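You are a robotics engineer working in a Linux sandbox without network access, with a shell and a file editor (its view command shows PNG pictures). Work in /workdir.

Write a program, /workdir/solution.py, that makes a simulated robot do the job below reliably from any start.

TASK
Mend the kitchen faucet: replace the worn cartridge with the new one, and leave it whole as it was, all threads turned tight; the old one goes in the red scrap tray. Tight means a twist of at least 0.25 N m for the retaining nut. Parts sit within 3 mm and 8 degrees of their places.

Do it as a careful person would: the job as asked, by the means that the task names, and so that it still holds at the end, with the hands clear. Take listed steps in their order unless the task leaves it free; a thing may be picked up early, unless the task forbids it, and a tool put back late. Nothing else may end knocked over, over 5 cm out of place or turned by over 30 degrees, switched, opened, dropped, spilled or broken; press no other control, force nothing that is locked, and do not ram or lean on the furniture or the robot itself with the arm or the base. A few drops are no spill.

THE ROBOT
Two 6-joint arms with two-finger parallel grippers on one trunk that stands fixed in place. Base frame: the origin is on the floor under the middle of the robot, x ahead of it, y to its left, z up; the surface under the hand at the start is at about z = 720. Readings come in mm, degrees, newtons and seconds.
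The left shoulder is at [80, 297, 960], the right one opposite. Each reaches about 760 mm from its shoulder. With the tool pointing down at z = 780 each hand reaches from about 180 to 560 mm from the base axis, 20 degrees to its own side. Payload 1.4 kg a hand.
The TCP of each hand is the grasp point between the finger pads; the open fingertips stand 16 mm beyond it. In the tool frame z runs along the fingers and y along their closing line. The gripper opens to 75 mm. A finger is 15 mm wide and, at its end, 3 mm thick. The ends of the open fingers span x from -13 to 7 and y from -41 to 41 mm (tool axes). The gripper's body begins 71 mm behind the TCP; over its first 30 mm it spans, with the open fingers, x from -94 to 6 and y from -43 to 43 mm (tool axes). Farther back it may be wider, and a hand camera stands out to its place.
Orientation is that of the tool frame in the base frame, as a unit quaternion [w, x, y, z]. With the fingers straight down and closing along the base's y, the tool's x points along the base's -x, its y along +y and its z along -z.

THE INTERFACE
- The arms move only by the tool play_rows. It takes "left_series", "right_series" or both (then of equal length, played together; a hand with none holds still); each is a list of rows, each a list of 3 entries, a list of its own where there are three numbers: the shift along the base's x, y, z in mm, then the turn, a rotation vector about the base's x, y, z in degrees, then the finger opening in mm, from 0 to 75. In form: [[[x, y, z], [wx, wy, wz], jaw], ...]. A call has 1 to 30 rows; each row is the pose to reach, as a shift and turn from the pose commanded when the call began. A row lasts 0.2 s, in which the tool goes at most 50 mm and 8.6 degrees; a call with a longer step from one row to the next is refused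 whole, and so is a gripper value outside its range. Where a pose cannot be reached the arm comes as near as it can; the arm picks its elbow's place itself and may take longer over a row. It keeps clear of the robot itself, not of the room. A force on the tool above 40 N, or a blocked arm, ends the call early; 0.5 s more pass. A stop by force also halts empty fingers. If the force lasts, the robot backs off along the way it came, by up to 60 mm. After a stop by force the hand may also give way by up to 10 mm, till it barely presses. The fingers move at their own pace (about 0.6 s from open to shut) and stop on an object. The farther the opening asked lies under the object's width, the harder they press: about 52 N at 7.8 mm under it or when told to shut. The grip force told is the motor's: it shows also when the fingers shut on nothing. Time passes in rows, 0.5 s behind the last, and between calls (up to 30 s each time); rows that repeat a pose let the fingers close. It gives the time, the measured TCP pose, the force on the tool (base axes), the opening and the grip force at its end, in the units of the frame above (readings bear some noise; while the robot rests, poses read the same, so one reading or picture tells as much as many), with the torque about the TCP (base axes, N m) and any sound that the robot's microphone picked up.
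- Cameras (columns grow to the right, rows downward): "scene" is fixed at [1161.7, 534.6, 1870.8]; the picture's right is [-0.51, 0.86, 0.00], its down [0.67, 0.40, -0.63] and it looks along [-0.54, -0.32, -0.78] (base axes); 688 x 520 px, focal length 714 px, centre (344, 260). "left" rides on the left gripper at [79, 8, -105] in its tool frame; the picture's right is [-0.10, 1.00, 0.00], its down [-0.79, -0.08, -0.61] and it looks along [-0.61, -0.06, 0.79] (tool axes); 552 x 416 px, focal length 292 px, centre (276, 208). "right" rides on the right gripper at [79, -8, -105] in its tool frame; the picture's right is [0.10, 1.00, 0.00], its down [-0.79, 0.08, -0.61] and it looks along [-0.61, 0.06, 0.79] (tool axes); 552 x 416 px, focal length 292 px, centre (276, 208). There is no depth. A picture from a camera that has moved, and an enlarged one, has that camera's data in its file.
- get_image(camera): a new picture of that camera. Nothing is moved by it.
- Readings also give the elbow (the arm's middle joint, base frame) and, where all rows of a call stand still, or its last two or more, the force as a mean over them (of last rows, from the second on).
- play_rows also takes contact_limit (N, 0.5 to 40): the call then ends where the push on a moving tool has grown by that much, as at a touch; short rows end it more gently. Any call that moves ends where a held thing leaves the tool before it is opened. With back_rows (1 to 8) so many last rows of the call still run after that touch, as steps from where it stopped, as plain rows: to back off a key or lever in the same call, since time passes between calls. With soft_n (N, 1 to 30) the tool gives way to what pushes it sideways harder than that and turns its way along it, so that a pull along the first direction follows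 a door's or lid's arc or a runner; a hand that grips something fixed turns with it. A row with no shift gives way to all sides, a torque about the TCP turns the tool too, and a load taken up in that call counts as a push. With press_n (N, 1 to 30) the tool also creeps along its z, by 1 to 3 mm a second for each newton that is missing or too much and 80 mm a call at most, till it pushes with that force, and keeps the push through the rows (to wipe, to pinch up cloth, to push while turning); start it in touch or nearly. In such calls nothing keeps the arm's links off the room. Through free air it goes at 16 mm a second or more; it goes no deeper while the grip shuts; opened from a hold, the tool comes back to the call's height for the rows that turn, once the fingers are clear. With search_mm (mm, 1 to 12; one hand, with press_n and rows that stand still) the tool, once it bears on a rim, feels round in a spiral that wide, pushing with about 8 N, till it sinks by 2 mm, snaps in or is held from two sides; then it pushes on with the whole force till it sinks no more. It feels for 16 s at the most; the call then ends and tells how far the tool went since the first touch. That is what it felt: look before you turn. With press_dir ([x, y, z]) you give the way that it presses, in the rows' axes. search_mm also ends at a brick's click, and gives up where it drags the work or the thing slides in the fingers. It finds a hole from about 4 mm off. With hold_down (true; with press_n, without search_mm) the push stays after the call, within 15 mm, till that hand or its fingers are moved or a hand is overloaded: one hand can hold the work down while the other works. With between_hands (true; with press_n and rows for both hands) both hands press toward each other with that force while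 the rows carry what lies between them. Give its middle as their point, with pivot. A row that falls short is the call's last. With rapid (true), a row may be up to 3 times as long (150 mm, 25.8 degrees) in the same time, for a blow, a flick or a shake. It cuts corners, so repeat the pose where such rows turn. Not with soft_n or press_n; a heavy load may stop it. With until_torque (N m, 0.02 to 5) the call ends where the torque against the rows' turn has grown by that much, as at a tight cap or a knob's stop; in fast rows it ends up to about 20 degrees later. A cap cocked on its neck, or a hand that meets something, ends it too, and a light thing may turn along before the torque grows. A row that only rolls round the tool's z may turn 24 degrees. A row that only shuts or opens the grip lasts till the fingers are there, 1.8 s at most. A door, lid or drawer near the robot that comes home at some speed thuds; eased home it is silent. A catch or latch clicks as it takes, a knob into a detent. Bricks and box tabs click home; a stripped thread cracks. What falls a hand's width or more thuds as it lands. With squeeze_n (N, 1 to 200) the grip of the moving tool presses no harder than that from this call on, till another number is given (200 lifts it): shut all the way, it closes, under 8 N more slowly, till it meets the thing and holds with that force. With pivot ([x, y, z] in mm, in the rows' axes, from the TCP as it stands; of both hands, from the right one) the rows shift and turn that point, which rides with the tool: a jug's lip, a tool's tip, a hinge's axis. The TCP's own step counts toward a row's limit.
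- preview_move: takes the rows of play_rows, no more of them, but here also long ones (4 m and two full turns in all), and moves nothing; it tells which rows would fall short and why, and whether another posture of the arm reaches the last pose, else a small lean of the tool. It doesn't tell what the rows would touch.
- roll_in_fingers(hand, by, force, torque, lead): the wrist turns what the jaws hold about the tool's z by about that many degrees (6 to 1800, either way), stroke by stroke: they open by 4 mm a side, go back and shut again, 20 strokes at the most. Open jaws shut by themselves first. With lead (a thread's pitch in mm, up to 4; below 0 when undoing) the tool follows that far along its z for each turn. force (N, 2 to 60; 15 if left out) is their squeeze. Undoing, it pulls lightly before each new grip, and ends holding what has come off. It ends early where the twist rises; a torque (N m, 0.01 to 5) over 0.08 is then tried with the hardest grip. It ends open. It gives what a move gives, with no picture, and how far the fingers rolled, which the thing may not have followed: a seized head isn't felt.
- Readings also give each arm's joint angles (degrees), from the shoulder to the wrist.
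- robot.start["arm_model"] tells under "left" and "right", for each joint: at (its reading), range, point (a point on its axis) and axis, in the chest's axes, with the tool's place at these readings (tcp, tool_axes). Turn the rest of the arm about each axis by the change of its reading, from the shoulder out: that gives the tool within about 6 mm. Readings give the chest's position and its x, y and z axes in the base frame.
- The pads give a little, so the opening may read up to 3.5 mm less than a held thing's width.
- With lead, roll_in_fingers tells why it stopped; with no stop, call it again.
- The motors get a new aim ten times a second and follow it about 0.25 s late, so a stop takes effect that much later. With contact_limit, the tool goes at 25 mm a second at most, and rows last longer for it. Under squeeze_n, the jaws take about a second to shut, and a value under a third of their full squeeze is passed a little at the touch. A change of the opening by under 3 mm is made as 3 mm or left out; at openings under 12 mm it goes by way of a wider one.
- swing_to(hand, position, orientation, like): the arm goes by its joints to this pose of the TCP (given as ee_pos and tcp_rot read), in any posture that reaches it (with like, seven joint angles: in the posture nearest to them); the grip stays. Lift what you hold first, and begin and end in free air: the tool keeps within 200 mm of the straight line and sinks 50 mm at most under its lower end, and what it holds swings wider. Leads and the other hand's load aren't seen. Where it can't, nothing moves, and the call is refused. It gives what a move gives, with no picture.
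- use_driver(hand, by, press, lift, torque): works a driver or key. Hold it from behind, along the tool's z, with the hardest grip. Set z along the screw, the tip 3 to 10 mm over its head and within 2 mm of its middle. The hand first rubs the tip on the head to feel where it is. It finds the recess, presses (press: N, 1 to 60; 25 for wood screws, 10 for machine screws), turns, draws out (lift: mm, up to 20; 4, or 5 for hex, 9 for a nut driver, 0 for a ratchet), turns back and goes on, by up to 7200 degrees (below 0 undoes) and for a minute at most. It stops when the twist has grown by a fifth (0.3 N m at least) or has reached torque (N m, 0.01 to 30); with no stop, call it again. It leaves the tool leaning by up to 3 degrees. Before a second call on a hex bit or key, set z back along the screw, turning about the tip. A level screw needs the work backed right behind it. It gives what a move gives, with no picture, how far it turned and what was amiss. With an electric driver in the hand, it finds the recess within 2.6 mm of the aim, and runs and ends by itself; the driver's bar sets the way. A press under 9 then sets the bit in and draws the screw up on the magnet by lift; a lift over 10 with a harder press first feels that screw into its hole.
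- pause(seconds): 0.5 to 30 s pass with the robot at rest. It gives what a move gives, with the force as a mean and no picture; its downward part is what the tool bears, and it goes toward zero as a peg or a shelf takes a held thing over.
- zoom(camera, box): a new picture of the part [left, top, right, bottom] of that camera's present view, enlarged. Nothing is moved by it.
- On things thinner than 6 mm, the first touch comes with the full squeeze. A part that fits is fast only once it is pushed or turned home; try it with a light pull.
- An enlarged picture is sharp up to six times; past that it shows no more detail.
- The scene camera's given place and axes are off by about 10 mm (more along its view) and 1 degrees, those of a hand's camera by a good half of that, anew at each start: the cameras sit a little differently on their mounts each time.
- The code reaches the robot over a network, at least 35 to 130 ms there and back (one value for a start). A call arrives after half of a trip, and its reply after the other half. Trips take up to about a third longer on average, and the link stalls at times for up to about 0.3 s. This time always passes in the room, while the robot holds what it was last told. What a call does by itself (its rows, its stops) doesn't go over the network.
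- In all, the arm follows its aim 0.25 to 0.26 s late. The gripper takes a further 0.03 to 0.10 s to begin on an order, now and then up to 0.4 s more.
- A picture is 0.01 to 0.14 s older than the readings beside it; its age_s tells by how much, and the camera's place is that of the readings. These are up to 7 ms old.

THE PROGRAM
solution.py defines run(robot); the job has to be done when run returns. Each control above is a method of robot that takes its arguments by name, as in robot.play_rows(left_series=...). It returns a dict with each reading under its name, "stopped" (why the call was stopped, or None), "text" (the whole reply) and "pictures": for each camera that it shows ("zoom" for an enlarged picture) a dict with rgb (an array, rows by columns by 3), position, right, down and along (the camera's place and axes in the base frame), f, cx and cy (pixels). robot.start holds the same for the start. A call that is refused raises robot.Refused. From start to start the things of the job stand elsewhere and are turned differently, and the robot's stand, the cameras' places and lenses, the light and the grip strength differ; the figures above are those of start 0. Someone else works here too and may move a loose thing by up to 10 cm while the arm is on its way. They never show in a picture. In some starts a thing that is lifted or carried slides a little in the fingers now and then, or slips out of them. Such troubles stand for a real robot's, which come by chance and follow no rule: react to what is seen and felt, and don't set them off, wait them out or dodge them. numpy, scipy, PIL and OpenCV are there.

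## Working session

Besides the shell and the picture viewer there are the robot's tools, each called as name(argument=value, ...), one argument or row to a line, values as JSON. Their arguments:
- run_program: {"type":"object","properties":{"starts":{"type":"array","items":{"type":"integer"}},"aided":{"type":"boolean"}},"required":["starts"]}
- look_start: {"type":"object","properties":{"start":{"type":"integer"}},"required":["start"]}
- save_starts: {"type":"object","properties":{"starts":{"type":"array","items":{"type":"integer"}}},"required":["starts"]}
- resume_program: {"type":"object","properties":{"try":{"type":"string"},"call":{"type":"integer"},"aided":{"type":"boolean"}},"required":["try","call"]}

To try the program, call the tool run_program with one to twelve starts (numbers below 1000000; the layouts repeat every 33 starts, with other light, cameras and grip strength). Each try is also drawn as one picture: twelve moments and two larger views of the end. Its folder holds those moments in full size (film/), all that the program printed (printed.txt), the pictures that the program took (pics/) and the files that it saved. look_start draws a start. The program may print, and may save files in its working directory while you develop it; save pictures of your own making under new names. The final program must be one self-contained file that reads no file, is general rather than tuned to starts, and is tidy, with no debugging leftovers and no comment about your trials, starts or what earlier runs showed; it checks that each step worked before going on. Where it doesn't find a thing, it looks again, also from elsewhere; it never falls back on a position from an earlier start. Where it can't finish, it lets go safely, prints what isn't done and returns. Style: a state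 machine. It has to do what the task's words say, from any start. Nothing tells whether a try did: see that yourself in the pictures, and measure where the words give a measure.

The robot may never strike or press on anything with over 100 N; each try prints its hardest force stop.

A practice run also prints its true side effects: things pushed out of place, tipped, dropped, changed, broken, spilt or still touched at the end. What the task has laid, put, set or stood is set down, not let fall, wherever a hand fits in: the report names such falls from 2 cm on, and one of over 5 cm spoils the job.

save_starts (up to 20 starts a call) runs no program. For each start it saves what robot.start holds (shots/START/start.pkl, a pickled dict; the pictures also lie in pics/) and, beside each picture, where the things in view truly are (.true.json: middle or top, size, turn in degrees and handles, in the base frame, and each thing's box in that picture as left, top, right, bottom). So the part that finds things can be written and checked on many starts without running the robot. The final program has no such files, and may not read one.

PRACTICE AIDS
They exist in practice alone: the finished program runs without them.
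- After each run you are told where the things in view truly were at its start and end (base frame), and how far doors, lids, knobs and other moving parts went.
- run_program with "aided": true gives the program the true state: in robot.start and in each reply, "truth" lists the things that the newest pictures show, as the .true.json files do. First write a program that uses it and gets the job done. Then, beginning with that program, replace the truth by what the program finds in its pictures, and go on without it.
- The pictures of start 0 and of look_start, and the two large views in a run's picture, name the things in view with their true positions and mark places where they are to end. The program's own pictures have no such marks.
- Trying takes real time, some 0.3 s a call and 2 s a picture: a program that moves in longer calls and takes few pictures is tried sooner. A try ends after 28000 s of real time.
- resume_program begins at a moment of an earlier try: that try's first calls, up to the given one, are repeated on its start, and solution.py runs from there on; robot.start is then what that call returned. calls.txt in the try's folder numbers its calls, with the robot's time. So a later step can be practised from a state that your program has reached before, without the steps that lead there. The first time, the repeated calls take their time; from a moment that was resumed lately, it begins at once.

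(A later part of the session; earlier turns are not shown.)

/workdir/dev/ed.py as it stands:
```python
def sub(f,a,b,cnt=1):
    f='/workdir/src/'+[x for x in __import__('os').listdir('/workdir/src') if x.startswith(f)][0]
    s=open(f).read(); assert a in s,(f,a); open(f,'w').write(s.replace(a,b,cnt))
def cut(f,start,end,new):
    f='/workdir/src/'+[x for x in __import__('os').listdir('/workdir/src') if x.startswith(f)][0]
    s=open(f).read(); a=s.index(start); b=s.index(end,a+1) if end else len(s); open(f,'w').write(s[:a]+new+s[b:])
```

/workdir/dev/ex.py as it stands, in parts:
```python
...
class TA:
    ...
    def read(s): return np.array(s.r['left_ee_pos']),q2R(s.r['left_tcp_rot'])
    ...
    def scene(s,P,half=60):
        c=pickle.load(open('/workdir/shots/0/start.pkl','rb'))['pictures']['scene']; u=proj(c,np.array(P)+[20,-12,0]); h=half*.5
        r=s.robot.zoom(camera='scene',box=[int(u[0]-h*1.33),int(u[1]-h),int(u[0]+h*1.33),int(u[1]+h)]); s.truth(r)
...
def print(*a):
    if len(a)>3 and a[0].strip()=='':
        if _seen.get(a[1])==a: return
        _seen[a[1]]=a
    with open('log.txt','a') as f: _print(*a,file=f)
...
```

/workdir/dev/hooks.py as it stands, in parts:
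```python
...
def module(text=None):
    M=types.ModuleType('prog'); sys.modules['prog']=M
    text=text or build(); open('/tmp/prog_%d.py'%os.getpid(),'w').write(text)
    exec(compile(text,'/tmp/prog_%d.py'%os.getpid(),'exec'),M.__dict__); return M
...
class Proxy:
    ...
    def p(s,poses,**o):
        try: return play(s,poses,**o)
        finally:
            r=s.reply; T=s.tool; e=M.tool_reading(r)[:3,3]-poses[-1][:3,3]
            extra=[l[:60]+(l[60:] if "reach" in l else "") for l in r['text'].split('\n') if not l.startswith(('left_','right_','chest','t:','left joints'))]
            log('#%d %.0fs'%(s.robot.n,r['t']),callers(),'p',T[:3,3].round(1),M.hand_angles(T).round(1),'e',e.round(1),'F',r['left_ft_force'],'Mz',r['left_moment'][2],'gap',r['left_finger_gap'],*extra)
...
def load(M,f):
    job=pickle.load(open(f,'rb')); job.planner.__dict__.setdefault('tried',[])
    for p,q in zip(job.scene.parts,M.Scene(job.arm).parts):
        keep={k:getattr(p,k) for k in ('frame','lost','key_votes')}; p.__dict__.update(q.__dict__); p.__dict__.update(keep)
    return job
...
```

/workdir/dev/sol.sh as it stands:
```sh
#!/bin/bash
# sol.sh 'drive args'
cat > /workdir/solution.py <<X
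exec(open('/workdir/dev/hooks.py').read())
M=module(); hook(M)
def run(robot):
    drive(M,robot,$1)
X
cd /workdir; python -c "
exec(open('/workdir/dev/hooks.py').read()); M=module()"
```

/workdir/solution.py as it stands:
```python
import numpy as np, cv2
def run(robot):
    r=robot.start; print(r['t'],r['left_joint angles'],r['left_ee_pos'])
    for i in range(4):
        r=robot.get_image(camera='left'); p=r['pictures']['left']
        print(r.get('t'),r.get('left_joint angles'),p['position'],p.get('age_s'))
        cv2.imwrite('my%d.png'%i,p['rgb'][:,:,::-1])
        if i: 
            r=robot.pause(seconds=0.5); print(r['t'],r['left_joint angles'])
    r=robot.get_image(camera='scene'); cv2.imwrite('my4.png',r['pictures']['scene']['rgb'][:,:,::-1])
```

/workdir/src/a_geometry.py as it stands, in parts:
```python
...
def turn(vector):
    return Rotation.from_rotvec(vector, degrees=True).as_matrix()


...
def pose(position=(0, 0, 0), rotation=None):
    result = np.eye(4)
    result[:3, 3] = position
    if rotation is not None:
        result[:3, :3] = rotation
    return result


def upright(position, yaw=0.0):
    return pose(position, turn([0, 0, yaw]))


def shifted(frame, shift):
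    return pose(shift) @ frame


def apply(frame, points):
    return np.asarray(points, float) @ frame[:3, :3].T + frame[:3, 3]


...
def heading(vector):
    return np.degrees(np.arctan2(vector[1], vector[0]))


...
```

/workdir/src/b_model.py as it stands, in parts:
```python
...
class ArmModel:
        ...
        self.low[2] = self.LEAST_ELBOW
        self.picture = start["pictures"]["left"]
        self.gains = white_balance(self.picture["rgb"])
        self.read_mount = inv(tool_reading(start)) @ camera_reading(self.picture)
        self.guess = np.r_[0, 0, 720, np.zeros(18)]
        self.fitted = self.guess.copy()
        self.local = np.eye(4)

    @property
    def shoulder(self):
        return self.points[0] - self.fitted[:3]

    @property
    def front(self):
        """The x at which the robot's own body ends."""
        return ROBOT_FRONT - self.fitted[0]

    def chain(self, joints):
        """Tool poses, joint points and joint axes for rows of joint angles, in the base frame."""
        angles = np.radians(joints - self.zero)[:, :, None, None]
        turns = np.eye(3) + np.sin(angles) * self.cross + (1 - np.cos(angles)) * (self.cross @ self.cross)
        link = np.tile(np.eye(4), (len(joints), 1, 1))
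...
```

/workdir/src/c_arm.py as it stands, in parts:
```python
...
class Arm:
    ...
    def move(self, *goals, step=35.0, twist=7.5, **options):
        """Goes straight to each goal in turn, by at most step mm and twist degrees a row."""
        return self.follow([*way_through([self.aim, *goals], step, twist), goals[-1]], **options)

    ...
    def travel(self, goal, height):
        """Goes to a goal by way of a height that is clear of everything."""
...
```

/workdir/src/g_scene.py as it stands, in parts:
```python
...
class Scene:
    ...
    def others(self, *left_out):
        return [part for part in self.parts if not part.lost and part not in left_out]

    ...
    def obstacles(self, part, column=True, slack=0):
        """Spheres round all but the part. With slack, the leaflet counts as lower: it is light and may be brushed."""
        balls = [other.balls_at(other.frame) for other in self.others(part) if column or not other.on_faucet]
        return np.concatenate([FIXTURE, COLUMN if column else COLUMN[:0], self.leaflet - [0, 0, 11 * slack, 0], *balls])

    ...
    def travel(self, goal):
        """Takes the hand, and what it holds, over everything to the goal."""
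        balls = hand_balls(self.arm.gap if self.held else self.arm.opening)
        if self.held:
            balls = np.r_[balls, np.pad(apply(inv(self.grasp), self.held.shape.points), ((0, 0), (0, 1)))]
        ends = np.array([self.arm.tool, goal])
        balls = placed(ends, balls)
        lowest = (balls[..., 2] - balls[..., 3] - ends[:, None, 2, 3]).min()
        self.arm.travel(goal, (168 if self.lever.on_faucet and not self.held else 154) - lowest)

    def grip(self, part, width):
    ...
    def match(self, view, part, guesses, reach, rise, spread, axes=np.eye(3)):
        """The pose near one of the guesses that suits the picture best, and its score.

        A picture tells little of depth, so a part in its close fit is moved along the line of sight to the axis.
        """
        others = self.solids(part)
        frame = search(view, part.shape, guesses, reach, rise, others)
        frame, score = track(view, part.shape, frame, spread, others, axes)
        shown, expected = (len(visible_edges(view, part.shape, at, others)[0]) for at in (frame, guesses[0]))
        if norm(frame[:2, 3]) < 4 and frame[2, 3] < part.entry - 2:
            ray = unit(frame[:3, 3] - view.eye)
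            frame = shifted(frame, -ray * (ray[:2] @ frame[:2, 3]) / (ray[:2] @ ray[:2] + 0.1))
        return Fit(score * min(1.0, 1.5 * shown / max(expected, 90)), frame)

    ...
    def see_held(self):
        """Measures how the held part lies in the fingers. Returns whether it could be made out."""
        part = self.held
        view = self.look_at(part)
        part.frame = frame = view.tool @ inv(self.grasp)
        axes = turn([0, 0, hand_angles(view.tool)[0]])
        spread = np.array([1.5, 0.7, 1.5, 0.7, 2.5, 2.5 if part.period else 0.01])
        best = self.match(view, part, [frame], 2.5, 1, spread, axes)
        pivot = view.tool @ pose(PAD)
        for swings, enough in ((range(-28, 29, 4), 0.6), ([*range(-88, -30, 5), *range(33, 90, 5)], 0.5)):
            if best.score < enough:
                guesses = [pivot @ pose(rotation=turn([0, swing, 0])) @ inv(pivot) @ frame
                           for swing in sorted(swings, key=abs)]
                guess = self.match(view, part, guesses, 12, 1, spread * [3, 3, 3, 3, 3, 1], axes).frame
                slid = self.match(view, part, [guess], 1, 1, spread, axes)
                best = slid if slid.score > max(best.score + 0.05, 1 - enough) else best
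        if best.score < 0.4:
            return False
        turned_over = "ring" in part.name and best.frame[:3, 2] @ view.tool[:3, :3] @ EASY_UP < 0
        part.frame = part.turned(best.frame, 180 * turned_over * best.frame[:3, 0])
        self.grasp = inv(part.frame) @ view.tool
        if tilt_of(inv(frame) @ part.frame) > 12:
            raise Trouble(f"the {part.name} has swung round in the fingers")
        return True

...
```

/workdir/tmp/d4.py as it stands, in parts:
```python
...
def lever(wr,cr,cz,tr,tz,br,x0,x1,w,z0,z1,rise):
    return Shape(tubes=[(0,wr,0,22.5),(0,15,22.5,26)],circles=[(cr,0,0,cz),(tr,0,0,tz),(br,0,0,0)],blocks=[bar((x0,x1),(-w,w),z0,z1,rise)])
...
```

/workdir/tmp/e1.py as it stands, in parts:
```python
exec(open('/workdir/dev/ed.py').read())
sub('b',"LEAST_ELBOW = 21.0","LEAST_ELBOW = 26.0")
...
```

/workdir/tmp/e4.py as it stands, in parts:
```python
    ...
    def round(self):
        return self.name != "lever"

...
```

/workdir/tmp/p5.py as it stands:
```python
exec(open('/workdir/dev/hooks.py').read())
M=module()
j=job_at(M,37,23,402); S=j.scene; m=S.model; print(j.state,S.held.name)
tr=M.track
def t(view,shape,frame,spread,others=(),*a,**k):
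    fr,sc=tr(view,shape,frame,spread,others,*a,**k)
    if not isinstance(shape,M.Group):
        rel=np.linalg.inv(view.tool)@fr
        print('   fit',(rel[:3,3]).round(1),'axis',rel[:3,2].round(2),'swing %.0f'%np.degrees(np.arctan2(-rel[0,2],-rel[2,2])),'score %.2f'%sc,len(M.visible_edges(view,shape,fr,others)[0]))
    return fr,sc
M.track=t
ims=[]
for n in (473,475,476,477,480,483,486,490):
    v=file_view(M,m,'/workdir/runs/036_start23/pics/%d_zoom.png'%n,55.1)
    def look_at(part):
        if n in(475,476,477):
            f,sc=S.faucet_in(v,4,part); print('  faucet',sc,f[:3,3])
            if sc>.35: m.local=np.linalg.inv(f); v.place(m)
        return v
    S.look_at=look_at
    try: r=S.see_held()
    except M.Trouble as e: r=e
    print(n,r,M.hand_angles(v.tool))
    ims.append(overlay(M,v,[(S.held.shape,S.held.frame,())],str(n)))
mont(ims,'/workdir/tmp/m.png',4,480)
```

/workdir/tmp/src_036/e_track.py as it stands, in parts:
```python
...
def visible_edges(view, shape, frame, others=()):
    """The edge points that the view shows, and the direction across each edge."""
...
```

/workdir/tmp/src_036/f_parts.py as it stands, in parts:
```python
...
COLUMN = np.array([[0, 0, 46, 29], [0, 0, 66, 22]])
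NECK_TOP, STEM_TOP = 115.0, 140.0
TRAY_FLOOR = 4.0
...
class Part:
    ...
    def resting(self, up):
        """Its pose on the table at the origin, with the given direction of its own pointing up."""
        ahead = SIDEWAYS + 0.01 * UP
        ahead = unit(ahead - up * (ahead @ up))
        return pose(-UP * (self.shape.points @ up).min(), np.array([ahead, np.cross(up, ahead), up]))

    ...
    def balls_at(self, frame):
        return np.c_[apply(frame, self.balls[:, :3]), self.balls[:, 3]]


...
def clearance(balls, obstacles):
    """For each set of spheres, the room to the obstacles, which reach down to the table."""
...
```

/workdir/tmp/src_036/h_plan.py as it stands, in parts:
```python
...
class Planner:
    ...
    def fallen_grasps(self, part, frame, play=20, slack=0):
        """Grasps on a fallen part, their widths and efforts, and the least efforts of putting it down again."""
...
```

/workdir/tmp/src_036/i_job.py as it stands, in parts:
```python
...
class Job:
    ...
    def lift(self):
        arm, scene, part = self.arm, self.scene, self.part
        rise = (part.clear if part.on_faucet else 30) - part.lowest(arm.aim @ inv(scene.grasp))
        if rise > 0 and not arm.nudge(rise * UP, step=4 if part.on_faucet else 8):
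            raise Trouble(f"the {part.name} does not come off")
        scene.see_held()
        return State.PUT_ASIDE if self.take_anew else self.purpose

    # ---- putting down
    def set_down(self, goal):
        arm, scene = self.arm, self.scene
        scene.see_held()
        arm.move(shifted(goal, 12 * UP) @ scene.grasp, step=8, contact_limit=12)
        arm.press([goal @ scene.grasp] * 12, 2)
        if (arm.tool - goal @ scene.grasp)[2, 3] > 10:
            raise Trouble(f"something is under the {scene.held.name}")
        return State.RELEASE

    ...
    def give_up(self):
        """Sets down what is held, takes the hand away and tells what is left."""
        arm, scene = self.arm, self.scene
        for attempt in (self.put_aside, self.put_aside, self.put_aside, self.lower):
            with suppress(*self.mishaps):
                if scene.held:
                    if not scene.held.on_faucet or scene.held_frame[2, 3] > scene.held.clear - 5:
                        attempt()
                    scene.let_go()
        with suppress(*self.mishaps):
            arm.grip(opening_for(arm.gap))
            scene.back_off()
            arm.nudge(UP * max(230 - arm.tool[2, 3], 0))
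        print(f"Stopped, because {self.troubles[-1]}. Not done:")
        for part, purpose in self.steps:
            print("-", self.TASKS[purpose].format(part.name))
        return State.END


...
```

View /workdir/tmp/m.png

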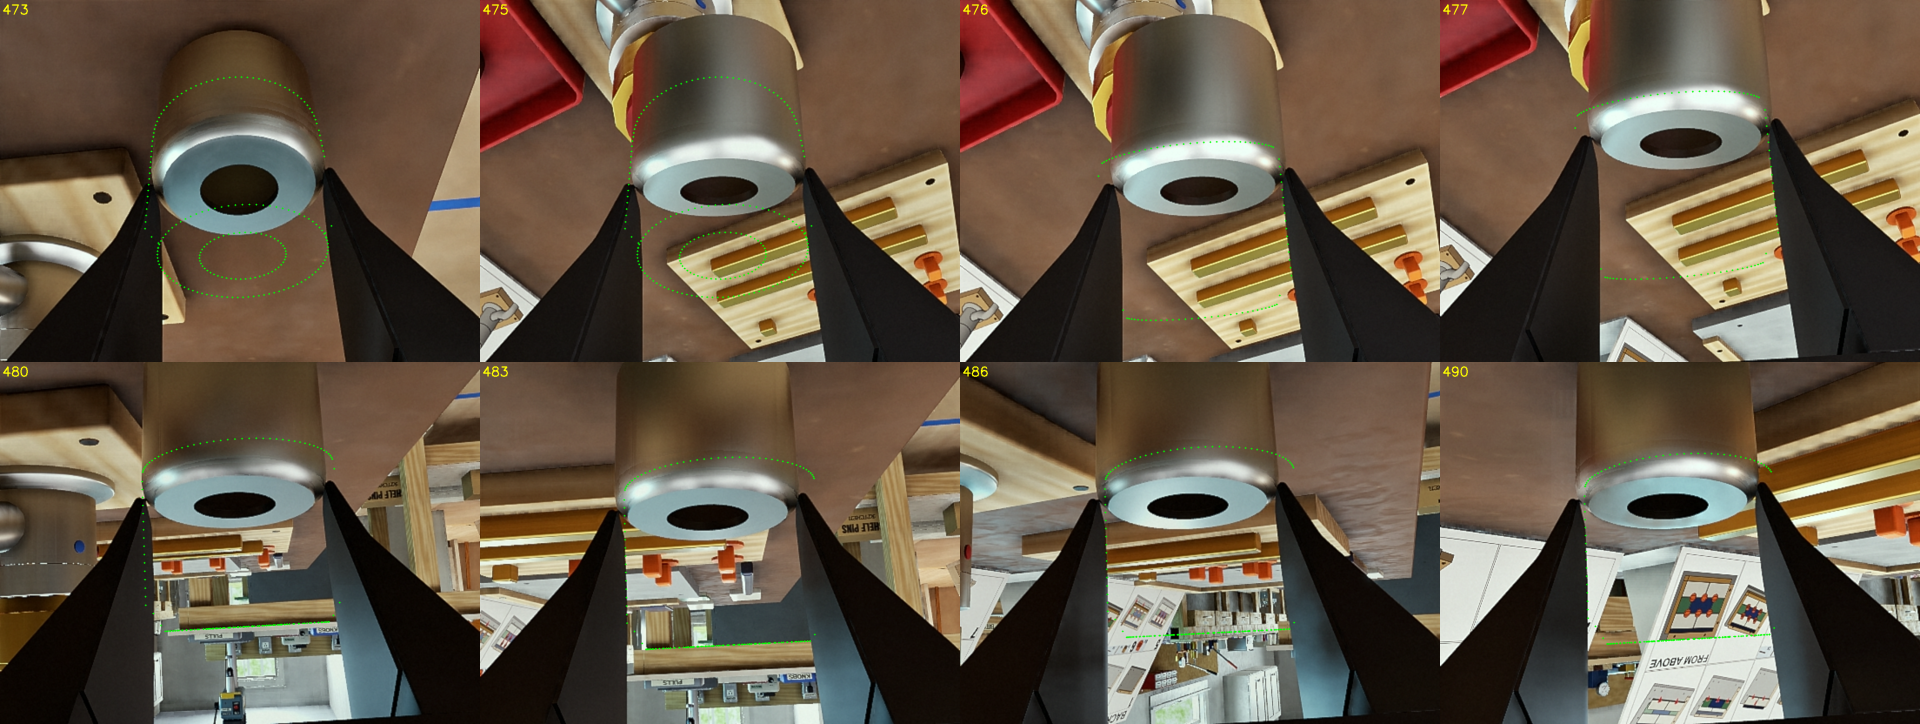

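```bash
cd /workdir && cat > tmp/e2.py <<'X'
exec(open('/workdir/dev/ed.py').read())
sub('g','''        shown, expected = (len(visible_edges(view, part.shape, at, others)[0]) for at in (frame, guesses[0]))
''','''        usual = part.frame if part is self.held else guesses[0]
        shown, expected = (len(visible_edges(view, part.shape, at, others)[0]) for at in (frame, usual))
''')
cut('g','''        for swings, enough in ((range(-28''','''        if best.score < 0.4:''','''        for swings, enough in ((range(-28, 29, 4), 0.6), ([*range(-88, -30, 5), *range(33, 90, 5)], 0.5)):
            for slide in (0, 11, 22) if best.score < enough else ():
                guesses = [pivot @ pose(rotation=turn([0, swing, 0])) @ inv(pivot) @ shifted(frame, -slide * UP)
                           for swing in sorted(swings, key=abs)]
                guess = self.match(view, part, guesses, 9, 1, spread * [3, 3, 3, 3, 3, 1], axes).frame
                slid = self.match(view, part, [guess], 1, 1, spread, axes)
                best = slid if slid.score > max(best.score + 0.05, 1 - enough) else best
''')
X
python tmp/e2.py; time python tmp/p5.py 2>&1 | tail -80
```

```text
State.MOUNT dome
   fit [ 5.  -0.  31.5] axis [-0.27  0.01 -0.96] swing 15 score 0.12 209
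   fit [-10.4   4.2  29.9] axis [ 0.22  0.01 -0.97] swing -13 score 0.20 187
   fit [-10.4   4.1  29.9] axis [ 0.23  0.01 -0.97] swing -13 score 0.22 188
   fit [15.   1.3 51.3] axis [-0.24 -0.   -0.97] swing 14 score 0.34 220
   fit [15.6  1.6 51.5] axis [-0.25 -0.   -0.97] swing 14 score 0.35 220
   fit [13.6  0.1 57.5] axis [-0.28 -0.   -0.96] swing 16 score 0.78 220
   fit [13.6  0.1 57.5] axis [-0.28 -0.   -0.96] swing 16 score 0.78 220
473 True [-0.39 15.75  0.12]
  faucet 0.5250859273292273 [ 0.99 -5.65  0.21]
   fit [17.3  0.5 58.2] axis [-0.31 -0.   -0.95] swing 18 score 0.35 221
   fit [25.8  1.2 52.2] axis [-0.56 -0.03 -0.83] swing 34 score 0.86 221
   fit [25.8  1.3 52.2] axis [-0.56 -0.03 -0.83] swing 34 score 0.86 221
   fit [25.8  1.2 52.2] axis [-0.56 -0.03 -0.83] swing 34 score 0.86 221
   fit [25.8  1.3 52.2] axis [-0.56 -0.03 -0.83] swing 34 score 0.86 221
   fit [ 7.1 -7.1 77.1] axis [-0.2   0.   -0.98] swing 11 score 0.24 220
   fit [ 7.1 -7.1 77.2] axis [-0.2   0.   -0.98] swing 11 score 0.23 220
475 the dome has swung round in the fingers [-20.46  12.6    3.3 ]
  faucet 0.6268377120543677 [ 0.98 -5.57  0.35]
   fit [25.9  1.3 52.2] axis [-0.56 -0.03 -0.83] swing 34 score 0.85 221
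476 True [-20.48  12.54   3.3 ]
  faucet 0.6544008978801926 [ 0.59 -5.5   0.57]
   fit [25.8  1.3 52.3] axis [-0.56 -0.03 -0.83] swing 34 score 0.85 180
477 True [-20.56  12.67   3.44]
   fit [27.6  1.4 51. ] axis [-0.6  -0.03 -0.8 ] swing 37 score 0.88 179
480 True [-0.45 44.37 -0.78]
   fit [27.6  1.4 51. ] axis [-0.6  -0.03 -0.8 ] swing 37 score 0.81 186
483 True [ 0.9  41.44 -1.16]
   fit [27.6  1.4 51. ] axis [-0.6  -0.03 -0.8 ] swing 37 score 0.86 179
486 True [-18.39  42.25  -1.82]
   fit [27.7  1.4 51. ] axis [-0.61 -0.03 -0.8 ] swing 37 score 0.83 179
490 True [-38.75  42.16  -1.74]
real	0m7.431s
user	0m7.575s
sys	0m0.071s
```

View /workdir/tmp/m.png

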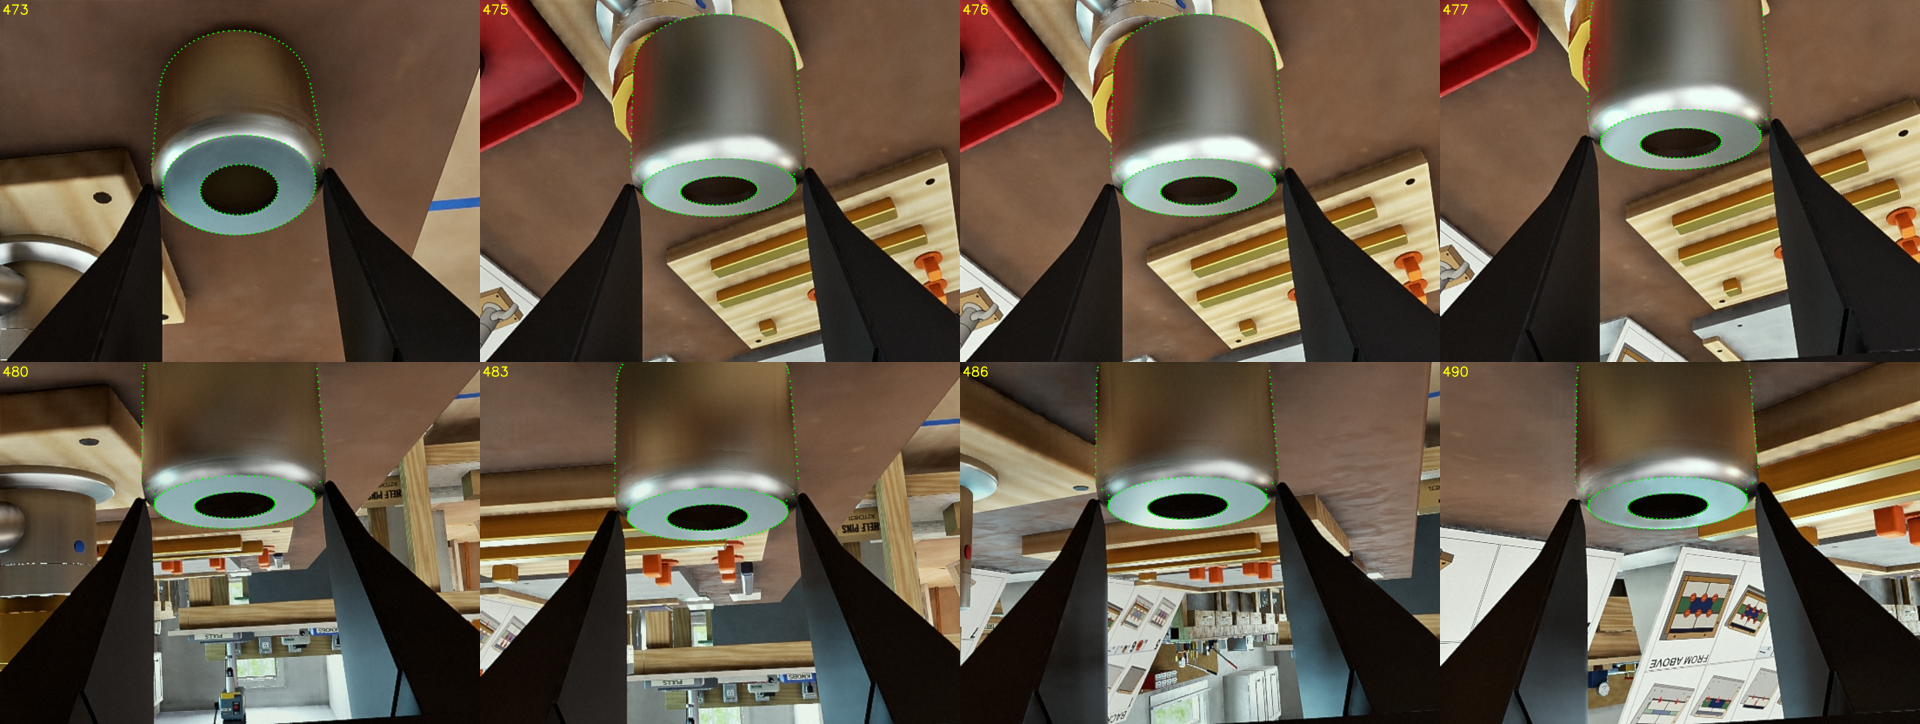

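```bash
cd /workdir && cat > tmp/e3.py <<'X'
exec(open('/workdir/dev/ed.py').read())
sub('i','''        scene.see_held()
        arm.move(shifted(goal, 12 * UP) @ scene.grasp, step=8, contact_limit=12)
''','''        measured = scene.see_held()
        arm.move(shifted(goal, 12 * UP) @ scene.grasp, step=8, contact_limit=12)
''')
sub('i',"        if (arm.tool - goal @ scene.grasp)[2, 3] > 10:","        if measured and (arm.tool - goal @ scene.grasp)[2, 3] > 10:")
sub('i','''                if scene.held:
                    if not scene.held.on_faucet''','''                if arm.holding:
                    if not scene.held.on_faucet''')
sub('g','''        self.arm.travel(goal, (168 if self.lever.on_faucet and not self.held else 154) - lowest)
''','''        top = STEM_TOP + 14 * self.lever.on_faucet
        if self.held:
            top = max(SPOUT_TOP + 6, *(part.highest for part in self.others(self.held)))
        self.arm.travel(goal, top + 14 - lowest)
''')
sub('f',"NECK_TOP, STEM_TOP = 115.0, 140.0","SPOUT_TOP, NECK_TOP, STEM_TOP = 95.0, 115.0, 140.0")
sub('f','''    @property
    def seated(self):''','''    @property
    def highest(self):
        return apply(self.frame, self.shape.points)[:, 2].max()

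    @property
    def seated(self):''')
X
python tmp/e3.py; ls shots | tr '\n' ' '; ls shots/0 shots/0/pics; python - <<'X'
import json,glob,numpy as np
for s in range(33):
    fs=glob.glob('/workdir/shots/%d/pics/*scene*.true.json'%s)
    if not fs: continue
    T=json.load(open(fs[0]))
    T=T if isinstance(T,list) else T.get('things',T)
    if s==0: print([t['name'] for t in T]); print(T[0])
X
```

```text
0 1 10 11 12 13 14 15 16 17 18 19 2 3 33 34 35 36 37 38 39 4 40 41 42 43 44 45 46 47 48 49 5 50 51 52 6 66 67 68 69 7 70 71 72 73 74 75 76 77 78 79 8 80 81 82 83 84 85 9 shots/0:
pics
start.pkl

shots/0/pics:
000_left.json
000_left.png
000_left.true.json
000_right.json
000_right.png
000_right.true.json
000_scene.json
000_scene.png
000_scene.true.json
['new cartridge', 'dome cover', 'lever handle', 'red scrap tray', 'scrap tray', 'faucet leaflet']
{'name': 'new cartridge', 'centre': [425.0, 233.0, 760.0], 'size': [35.0, 38.0, 80.0], 'yaw': 15.0, 'tilt': 0, 'foot_top_z': [720.0, 800.0], 'box': [383, 297, 403, 331]}
```

```bash
cd /workdir && cat > tmp/p7.py <<'X'
exec(open('/workdir/dev/hooks.py').read())
M=module()
seen={}
for d in sorted(glob.glob('/workdir/runs/03[1-7]_start*')):
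    s=int(d.split('start')[-1])%33
    fs=sorted(glob.glob(d+'/job_*.pkl'))
    for f in fs:
        j=pickle.load(open(f,'rb'))
        if j.part is not None and j.part.name=='new cartridge' and j.state.name=='TAKE': seen[s]=f; break
rng=np.random.default_rng(0)
for s,f in sorted(seen.items()):
    j=load(M,f); S=j.scene; p=S.new; P=j.planner; home=p.frame[:3,3].copy()
    res=[]
    for k in range(16):
        at=home*rng.uniform(.4,1)*[1,1,0]+rng.normal(0,30,3)*[1,1,0]
        fr=M.upright(at,rng.uniform(0,360))@M.shifted(p.resting(-M.SIDEWAYS),[0,0,0]); fr=M.shifted(fr,(at-M.apply(fr,p.middle))*[1,1,0])
        b=p.balls_at(fr)
        if M.clearance(b[None]*[1,1,1,.8],S.obstacles(p))[0]<0: continue
        p.frame=fr; P.tried=[]
        ok=False
        for play,slack in((20,0),(10,2),(10,4),(10,7)):
            g,w,t,l=P.fallen_grasps(p,fr,play,slack)
            if np.isfinite((t+l).min()): ok=True;break
        res.append(ok)
        if not ok: print('    no',M.apply(fr,p.middle).round(),'axis %.0f'%M.heading(fr[:3,2]),'dist %.0f'%M.norm((M.apply(fr,p.middle)-S.model.shoulder)[:2]))
    print(s,(home+S.model.fitted[:3]).round(),'dist %.0f'%M.norm((home-S.model.shoulder)[:2]),sum(res),len(res),flush=True)
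X
time python tmp/p7.py
```

```text
0 [420. 237. 716.] dist 366 7 7
1 [414.  -8. 726.] dist 469 6 6
2 [657.  57. 716.] dist 644 8 8
3 [696.  75. 718.] dist 674 14 14
4 [469. -39. 716.] dist 532 9 9
5 [506.  30. 718.] dist 521 5 5
6 [659. 115. 724.] dist 627 9 9
7 [644.  62. 716.] dist 630 2 2
8 [495. -38. 719.] dist 551 6 6
9 [498. -18. 725.] dist 542 8 8
10 [557.   1. 715.] dist 580 10 10
11 [519. -81. 719.] dist 596 10 10
12 [616.  -3. 724.] dist 633 11 11
13 [ 605. -103.  717.] dist 678 8 8
14 [625. -55. 723.] dist 667 12 12
15 [590.  13. 717.] dist 603 11 11
    no [ 229. -140.   19.] axis 50 dist 731
    no [ 200. -178.   19.] axis 84 dist 723
    no [ 225. -170.   19.] axis -120 dist 741
16 [686. -64. 717.] dist 725 12 15
17 [318. 273. 719.] dist 259 7 7
18 [534. -95. 717.] dist 617 15 15
19 [629.  77. 719.] dist 611 9 9
    no [ 185. -168.   19.] axis -101 dist 726
23 [736. -16. 717.] dist 746 14 15
27 [583. -15. 724.] dist 611 8 8
28 [660.  55. 720.] dist 648 12 12
real	1m18.494s
user	1m17.911s
sys	0m0.468s
```

```bash
cd /workdir && bash dev/sol.sh "strict=False" && cat solution.py
```

```text
exec(open('/workdir/dev/hooks.py').read())
M=module(); hook(M)
def run(robot):
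    drive(M,robot,strict=False)
```

run_program(
  starts=[24,27,53,54,55,56,58,59,61,62,63,64],
)

```text
start 24: the program ran to its end; ended at 1124 s after 614 calls; force stops 0; side effects: none; picture: runs/040_start24/film.png
truly, at the start (base frame, mm): new cartridge middle [579.0, 32.0, 760.0], turned 174.0 degrees; dome cover middle [530.0, 120.0, 817.0], turned 180.0 degrees; lever handle middle [530.0, 156.0, 857.0], turned 180.0 degrees; red scrap tray top [380.0, -30.0, 724.0], turned 177.0 degrees; scrap tray middle [380.0, -30.0, 737.0], turned 177.0 degrees; faucet leaflet middle [512.0, -244.0, 853.0], turned -178.0 degrees
truly, at the end (base frame, mm): dome cover middle [530.0, 120.0, 817.0], turned -180.0 degrees; lever handle middle [531.0, 156.0, 857.0], turned 178.0 degrees; worn cartridge middle [381.0, -30.0, 764.0], turned 131.0 degrees; red scrap tray top [380.0, -30.0, 724.0], turned 177.0 degrees; scrap tray middle [380.0, -30.0, 737.0], turned 177.0 degrees; short edge trim middle [757.0, 125.0, 740.0], turned -90.0 degrees; faucet leaflet middle [512.0, -244.0, 853.0], turned -178.0 degrees; long edge trim middle [809.0, 125.0, 740.0], turned -90.0 degrees
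TROUBLE at 393 nut the nut does not go home
TROUBLE at 570 lever a part slipped out of the fingers
The faucet is mended, and the worn cartridge is in the scrap tray.

start 27: the program ran to its end; ended at 978 s after 557 calls; force stops 0; side effects: none; picture: runs/040_start27/film.png
truly, at the start (base frame, mm): new cartridge middle [605.0, -13.0, 760.0], turned 47.0 degrees; dome cover middle [480.0, 70.0, 817.0], turned 180.0 degrees; lever handle middle [480.0, 106.0, 857.0], turned -180.0 degrees; red scrap tray top [330.0, -80.0, 724.0], turned 177.0 degrees; scrap tray middle [330.0, -80.0, 737.0], turned 177.0 degrees; faucet leaflet middle [492.0, -281.0, 853.0], turned -172.0 degrees
truly, at the end (base frame, mm): dome cover middle [480.0, 70.0, 817.0], turned -177.0 degrees; lever handle middle [481.0, 106.0, 857.0], turned 178.0 degrees; worn cartridge middle [334.0, -81.0, 764.0], turned 140.0 degrees; red scrap tray top [330.0, -80.0, 724.0], turned 177.0 degrees; scrap tray middle [330.0, -80.0, 737.0], turned 177.0 degrees; faucet leaflet middle [492.0, -281.0, 853.0], turned -172.0 degrees; short edge trim middle [707.0, 75.0, 740.0], turned -90.0 degrees; long edge trim middle [759.0, 75.0, 740.0], turned -90.0 degrees
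TROUBLE at 122 limit ring a part slipped out of the fingers
The faucet is mended, and the worn cartridge is in the scrap tray.

start 53: the program ran to its end; ended at 950 s after 526 calls; force stops 0; side effects: none; picture: runs/040_start53/film.png
truly, at the start (base frame, mm): new cartridge middle [629.0, 3.0, 760.0], turned -31.0 degrees; dome cover middle [430.0, 170.0, 817.0], turned 180.0 degrees; lever handle middle [430.0, 206.0, 857.0], turned -180.0 degrees; red scrap tray top [280.0, 20.0, 724.0], turned 177.0 degrees; scrap tray middle [280.0, 20.0, 737.0], turned 177.0 degrees; faucet leaflet middle [492.0, -173.0, 853.0], turned -175.0 degrees; short edge trim middle [657.0, 175.0, 740.0], turned -90.0 degrees
truly, at the end (base frame, mm): dome cover middle [430.0, 170.0, 817.0], turned -179.0 degrees; lever handle middle [431.0, 206.0, 857.0], turned 179.0 degrees; worn cartridge middle [281.0, 22.0, 764.0], turned 152.0 degrees; red scrap tray top [280.0, 20.0, 724.0], turned 177.0 degrees; scrap tray middle [280.0, 20.0, 737.0], turned 177.0 degrees; faucet leaflet middle [492.0, -173.0, 853.0], turned -175.0 degrees; short edge trim middle [657.0, 175.0, 740.0], turned -90.0 degrees; long edge trim middle [709.0, 175.0, 740.0], turned -90.0 degrees
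The faucet is mended, and the worn cartridge is in the scrap tray.

start 54: the program ran to its end; ended at 1751 s after 883 calls; force stops 0; side effects: none; picture: runs/040_start54/film.png
truly, at the start (base frame, mm): new cartridge middle [585.0, -30.0, 760.0], turned -114.0 degrees; dome cover middle [530.0, 120.0, 817.0], turned 180.0 degrees; lever handle middle [530.0, 156.0, 857.0], turned 180.0 degrees; red scrap tray top [380.0, -30.0, 724.0], turned 177.0 degrees; scrap tray middle [380.0, -30.0, 737.0], turned 177.0 degrees; faucet leaflet middle [563.0, -246.0, 853.0], turned 179.0 degrees
truly, at the end (base frame, mm): dome cover middle [530.0, 120.0, 817.0], turned -179.0 degrees; lever handle middle [531.0, 157.0, 857.0], turned 177.0 degrees; worn cartridge middle [381.0, -27.0, 764.0], turned 141.0 degrees; red scrap tray top [380.0, -30.0, 724.0], turned 177.0 degrees; scrap tray middle [380.0, -30.0, 737.0], turned 177.0 degrees; short edge trim middle [757.0, 125.0, 740.0], turned -90.0 degrees; long edge trim middle [809.0, 125.0, 740.0], turned -90.0 degrees; faucet leaflet middle [563.0, -246.0, 853.0], turned 179.0 degrees
TROUBLE at 120 limit ring a part slipped out of the fingers
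TROUBLE at 368 nut a part slipped out of the fingers
The faucet is mended, and the worn cartridge is in the scrap tray.

start 55: the program ran to its end; ended at 980 s after 511 calls; force stops 0; side effects: none; picture: runs/040_start55/film.png
truly, at the start (base frame, mm): new cartridge middle [569.0, 204.0, 760.0], turned 26.0 degrees; dome cover middle [430.0, 170.0, 817.0], turned 180.0 degrees; lever handle middle [430.0, 206.0, 857.0], turned -180.0 degrees; red scrap tray top [431.0, 18.0, 724.0], turned 136.0 degrees; scrap tray middle [431.0, 18.0, 737.0], turned 136.0 degrees; faucet leaflet middle [548.0, -189.0, 853.0], turned 176.0 degrees; short edge trim middle [657.0, 175.0, 740.0], turned -90.0 degrees
truly, at the end (base frame, mm): dome cover middle [430.0, 170.0, 817.0], turned -180.0 degrees; lever handle middle [429.0, 206.0, 857.0], turned -178.0 degrees; worn cartridge middle [428.0, 20.0, 764.0], turned -150.0 degrees; red scrap tray top [431.0, 18.0, 724.0], turned 136.0 degrees; scrap tray middle [431.0, 18.0, 737.0], turned 136.0 degrees; short edge trim middle [657.0, 175.0, 740.0], turned -90.0 degrees; long edge trim middle [709.0, 175.0, 740.0], turned -90.0 degrees; faucet leaflet middle [548.0, -189.0, 853.0], turned 176.0 degrees
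The faucet is mended, and the worn cartridge is in the scrap tray.

start 56: the program ran to its end; ended at 1001 s after 566 calls; force stops 0; side effects: none; picture: runs/040_start56/film.png
truly, at the start (base frame, mm): new cartridge middle [725.0, -8.0, 760.0], turned -83.0 degrees; dome cover middle [530.0, 170.0, 817.0], turned 180.0 degrees; lever handle middle [530.0, 206.0, 857.0], turned 180.0 degrees; red scrap tray top [496.0, 43.0, 724.0], turned 90.0 degrees; scrap tray middle [496.0, 43.0, 737.0], turned 90.0 degrees
truly, at the end (base frame, mm): dome cover middle [530.0, 170.0, 817.0], turned -179.0 degrees; lever handle middle [531.0, 206.0, 857.0], turned -180.0 degrees; worn cartridge middle [497.0, 41.0, 764.0], turned -179.0 degrees; red scrap tray top [496.0, 43.0, 724.0], turned 90.0 degrees; scrap tray middle [496.0, 43.0, 737.0], turned 90.0 degrees; short edge trim middle [757.0, 175.0, 740.0], turned -90.0 degrees; long edge trim middle [809.0, 175.0, 740.0], turned -90.0 degrees
TROUBLE at 266 new cartridge the hand cannot get at the new cartridge
The faucet is mended, and the worn cartridge is in the scrap tray.

start 58: the program ran to its end; ended at 946 s after 526 calls; force stops 0; side effects: none; picture: runs/040_start58/film.png
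truly, at the start (base frame, mm): new cartridge middle [472.0, -21.0, 760.0], turned 20.0 degrees; dome cover middle [430.0, 120.0, 817.0], turned 180.0 degrees; lever handle middle [430.0, 156.0, 857.0], turned 180.0 degrees; red scrap tray top [280.0, -30.0, 724.0], turned 177.0 degrees; scrap tray middle [280.0, -30.0, 737.0], turned 177.0 degrees; faucet leaflet middle [567.0, -238.0, 853.0], turned -178.0 degrees; short edge trim middle [657.0, 125.0, 740.0], turned -90.0 degrees
truly, at the end (base frame, mm): dome cover middle [430.0, 120.0, 817.0], turned -179.0 degrees; lever handle middle [432.0, 156.0, 857.0], turned 177.0 degrees; worn cartridge middle [281.0, -29.0, 764.0], turned 139.0 degrees; red scrap tray top [280.0, -30.0, 724.0], turned 177.0 degrees; scrap tray middle [280.0, -30.0, 737.0], turned 177.0 degrees; short edge trim middle [657.0, 125.0, 740.0], turned -90.0 degrees; faucet leaflet middle [567.0, -238.0, 853.0], turned -178.0 degrees; long edge trim middle [709.0, 125.0, 740.0], turned -90.0 degrees
The faucet is mended, and the worn cartridge is in the scrap tray.

start 59: the program ran to its end; ended at 937 s after 520 calls; force stops 0; side effects: none; picture: runs/040_start59/film.png
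truly, at the start (base frame, mm): new cartridge middle [607.0, 112.0, 760.0], turned -106.0 degrees; dome cover middle [430.0, 170.0, 817.0], turned 180.0 degrees; lever handle middle [430.0, 206.0, 857.0], turned -180.0 degrees; red scrap tray top [280.0, 20.0, 724.0], turned 177.0 degrees; scrap tray middle [280.0, 20.0, 737.0], turned 177.0 degrees; faucet leaflet middle [519.0, -157.0, 853.0], turned 179.0 degrees; short edge trim middle [657.0, 175.0, 740.0], turned -90.0 degrees
truly, at the end (base frame, mm): dome cover middle [430.0, 170.0, 817.0], turned -179.0 degrees; lever handle middle [431.0, 206.0, 857.0], turned 178.0 degrees; worn cartridge middle [283.0, 24.0, 764.0], turned 131.0 degrees; red scrap tray top [280.0, 20.0, 724.0], turned 177.0 degrees; scrap tray middle [280.0, 20.0, 737.0], turned 177.0 degrees; faucet leaflet middle [519.0, -157.0, 853.0], turned 179.0 degrees; short edge trim middle [657.0, 175.0, 740.0], turned -90.0 degrees; long edge trim middle [709.0, 175.0, 740.0], turned -90.0 degrees
The faucet is mended, and the worn cartridge is in the scrap tray.

start 61: the program ran to its end; ended at 953 s after 537 calls; force stops 0; side effects: none; picture: runs/040_start61/film.png
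truly, at the start (base frame, mm): new cartridge middle [642.0, 58.0, 760.0], turned 81.0 degrees; dome cover middle [480.0, 220.0, 817.0], turned 180.0 degrees; lever handle middle [480.0, 256.0, 857.0], turned 180.0 degrees; red scrap tray top [330.0, 70.0, 724.0], turned 177.0 degrees; scrap tray middle [330.0, 70.0, 737.0], turned 177.0 degrees; faucet leaflet middle [614.0, -127.0, 853.0], turned 178.0 degrees
truly, at the end (base frame, mm): dome cover middle [480.0, 220.0, 817.0], turned 179.0 degrees; lever handle middle [480.0, 256.0, 857.0], turned -180.0 degrees; worn cartridge middle [331.0, 71.0, 764.0], turned 121.0 degrees; red scrap tray top [330.0, 70.0, 724.0], turned 177.0 degrees; scrap tray middle [330.0, 70.0, 737.0], turned 177.0 degrees; short edge trim middle [707.0, 225.0, 740.0], turned -90.0 degrees; long edge trim middle [759.0, 225.0, 740.0], turned -90.0 degrees
The faucet is mended, and the worn cartridge is in the scrap tray.

start 62: the program ran to its end; ended at 938 s after 539 calls; force stops 0; side effects: none; picture: runs/040_start62/film.png
truly, at the start (base frame, mm): new cartridge middle [462.0, -63.0, 760.0], turned 133.0 degrees; dome cover middle [480.0, 70.0, 817.0], turned 180.0 degrees; lever handle middle [480.0, 106.0, 857.0], turned 180.0 degrees; red scrap tray top [330.0, -80.0, 724.0], turned 177.0 degrees; scrap tray middle [330.0, -80.0, 737.0], turned 177.0 degrees
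truly, at the end (base frame, mm): dome cover middle [480.0, 70.0, 817.0], turned -179.0 degrees; lever handle middle [481.0, 106.0, 857.0], turned 179.0 degrees; worn cartridge middle [331.0, -78.0, 764.0], turned 149.0 degrees; red scrap tray top [330.0, -80.0, 724.0], turned 177.0 degrees; scrap tray middle [330.0, -80.0, 737.0], turned 177.0 degrees; short edge trim middle [707.0, 75.0, 740.0], turned -90.0 degrees; long edge trim middle [759.0, 75.0, 740.0], turned -90.0 degrees
The faucet is mended, and the worn cartridge is in the scrap tray.

start 63: the program ran to its end; ended at 960 s after 540 calls; force stops 0; side effects: none; picture: runs/040_start63/film.png
truly, at the start (base frame, mm): new cartridge middle [537.0, -16.0, 760.0], turned 178.0 degrees; dome cover middle [430.0, 170.0, 817.0], turned 180.0 degrees; lever handle middle [430.0, 206.0, 857.0], turned 180.0 degrees; red scrap tray top [280.0, 20.0, 724.0], turned 177.0 degrees; scrap tray middle [280.0, 20.0, 737.0], turned 177.0 degrees; faucet leaflet middle [523.0, -172.0, 853.0], turned -177.0 degrees
truly, at the end (base frame, mm): dome cover middle [430.0, 170.0, 817.0], turned 176.0 degrees; lever handle middle [432.0, 206.0, 857.0], turned 177.0 degrees; worn cartridge middle [281.0, 22.0, 764.0], turned 131.0 degrees; red scrap tray top [280.0, 20.0, 724.0], turned 177.0 degrees; scrap tray middle [280.0, 20.0, 737.0], turned 177.0 degrees; short edge trim middle [657.0, 175.0, 740.0], turned -90.0 degrees; long edge trim middle [709.0, 175.0, 740.0], turned -90.0 degrees; faucet leaflet middle [523.0, -172.0, 853.0], turned -177.0 degrees
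TROUBLE at 336 nut the nut is not where it was
The faucet is mended, and the worn cartridge is in the scrap tray.

start 64: the program ran to its end; ended at 173 s after 106 calls; force stops 9, the hardest at 51 N; side effects: none; picture: runs/040_start64/film.png
truly, at the start (base frame, mm): new cartridge middle [628.0, 68.0, 760.0], turned -120.0 degrees; dome cover middle [480.0, 220.0, 817.0], turned 180.0 degrees; lever handle middle [480.0, 256.0, 857.0], turned 180.0 degrees; red scrap tray top [330.0, 70.0, 724.0], turned 177.0 degrees; scrap tray middle [330.0, 70.0, 737.0], turned 177.0 degrees; faucet leaflet middle [546.0, -129.0, 853.0], turned 175.0 degrees
truly, at the end (base frame, mm): new cartridge middle [628.0, 68.0, 760.0], turned -120.0 degrees; limit ring middle [480.0, 220.0, 830.0], turned 176.0 degrees; dome cover middle [480.0, 220.0, 818.0], turned 179.0 degrees; lever handle middle [512.0, 51.0, 730.0], turned 179.0 degrees; worn cartridge middle [480.0, 222.0, 820.0], turned 175.0 degrees; red scrap tray top [330.0, 70.0, 724.0], turned 177.0 degrees; scrap tray middle [330.0, 70.0, 737.0], turned 177.0 degrees; short edge trim middle [707.0, 225.0, 740.0], turned -90.0 degrees; long edge trim middle [759.0, 225.0, 740.0], turned -90.0 degrees; faucet leaflet middle [546.0, -129.0, 853.0], turned 175.0 degrees; tee spacer middle [815.0, 215.0, 745.0], turned 180.0 degrees; tee spacer middle [815.0, 270.0, 745.0], turned 180.0 degrees; corner block middle [843.0, 145.0, 740.0], turned -90.0 degrees
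TROUBLE at 92 dome the dome does not come off
Stopped, because the dome does not come off. Not done:
- take the dome off
- take the limit ring off
- take the nut off
- take the nylon ring off
- put the worn cartridge in the scrap tray
- mount the new cartridge
- mount the nylon ring
- mount the nut
- mount the limit ring
- mount the dome
- mount the lever
```

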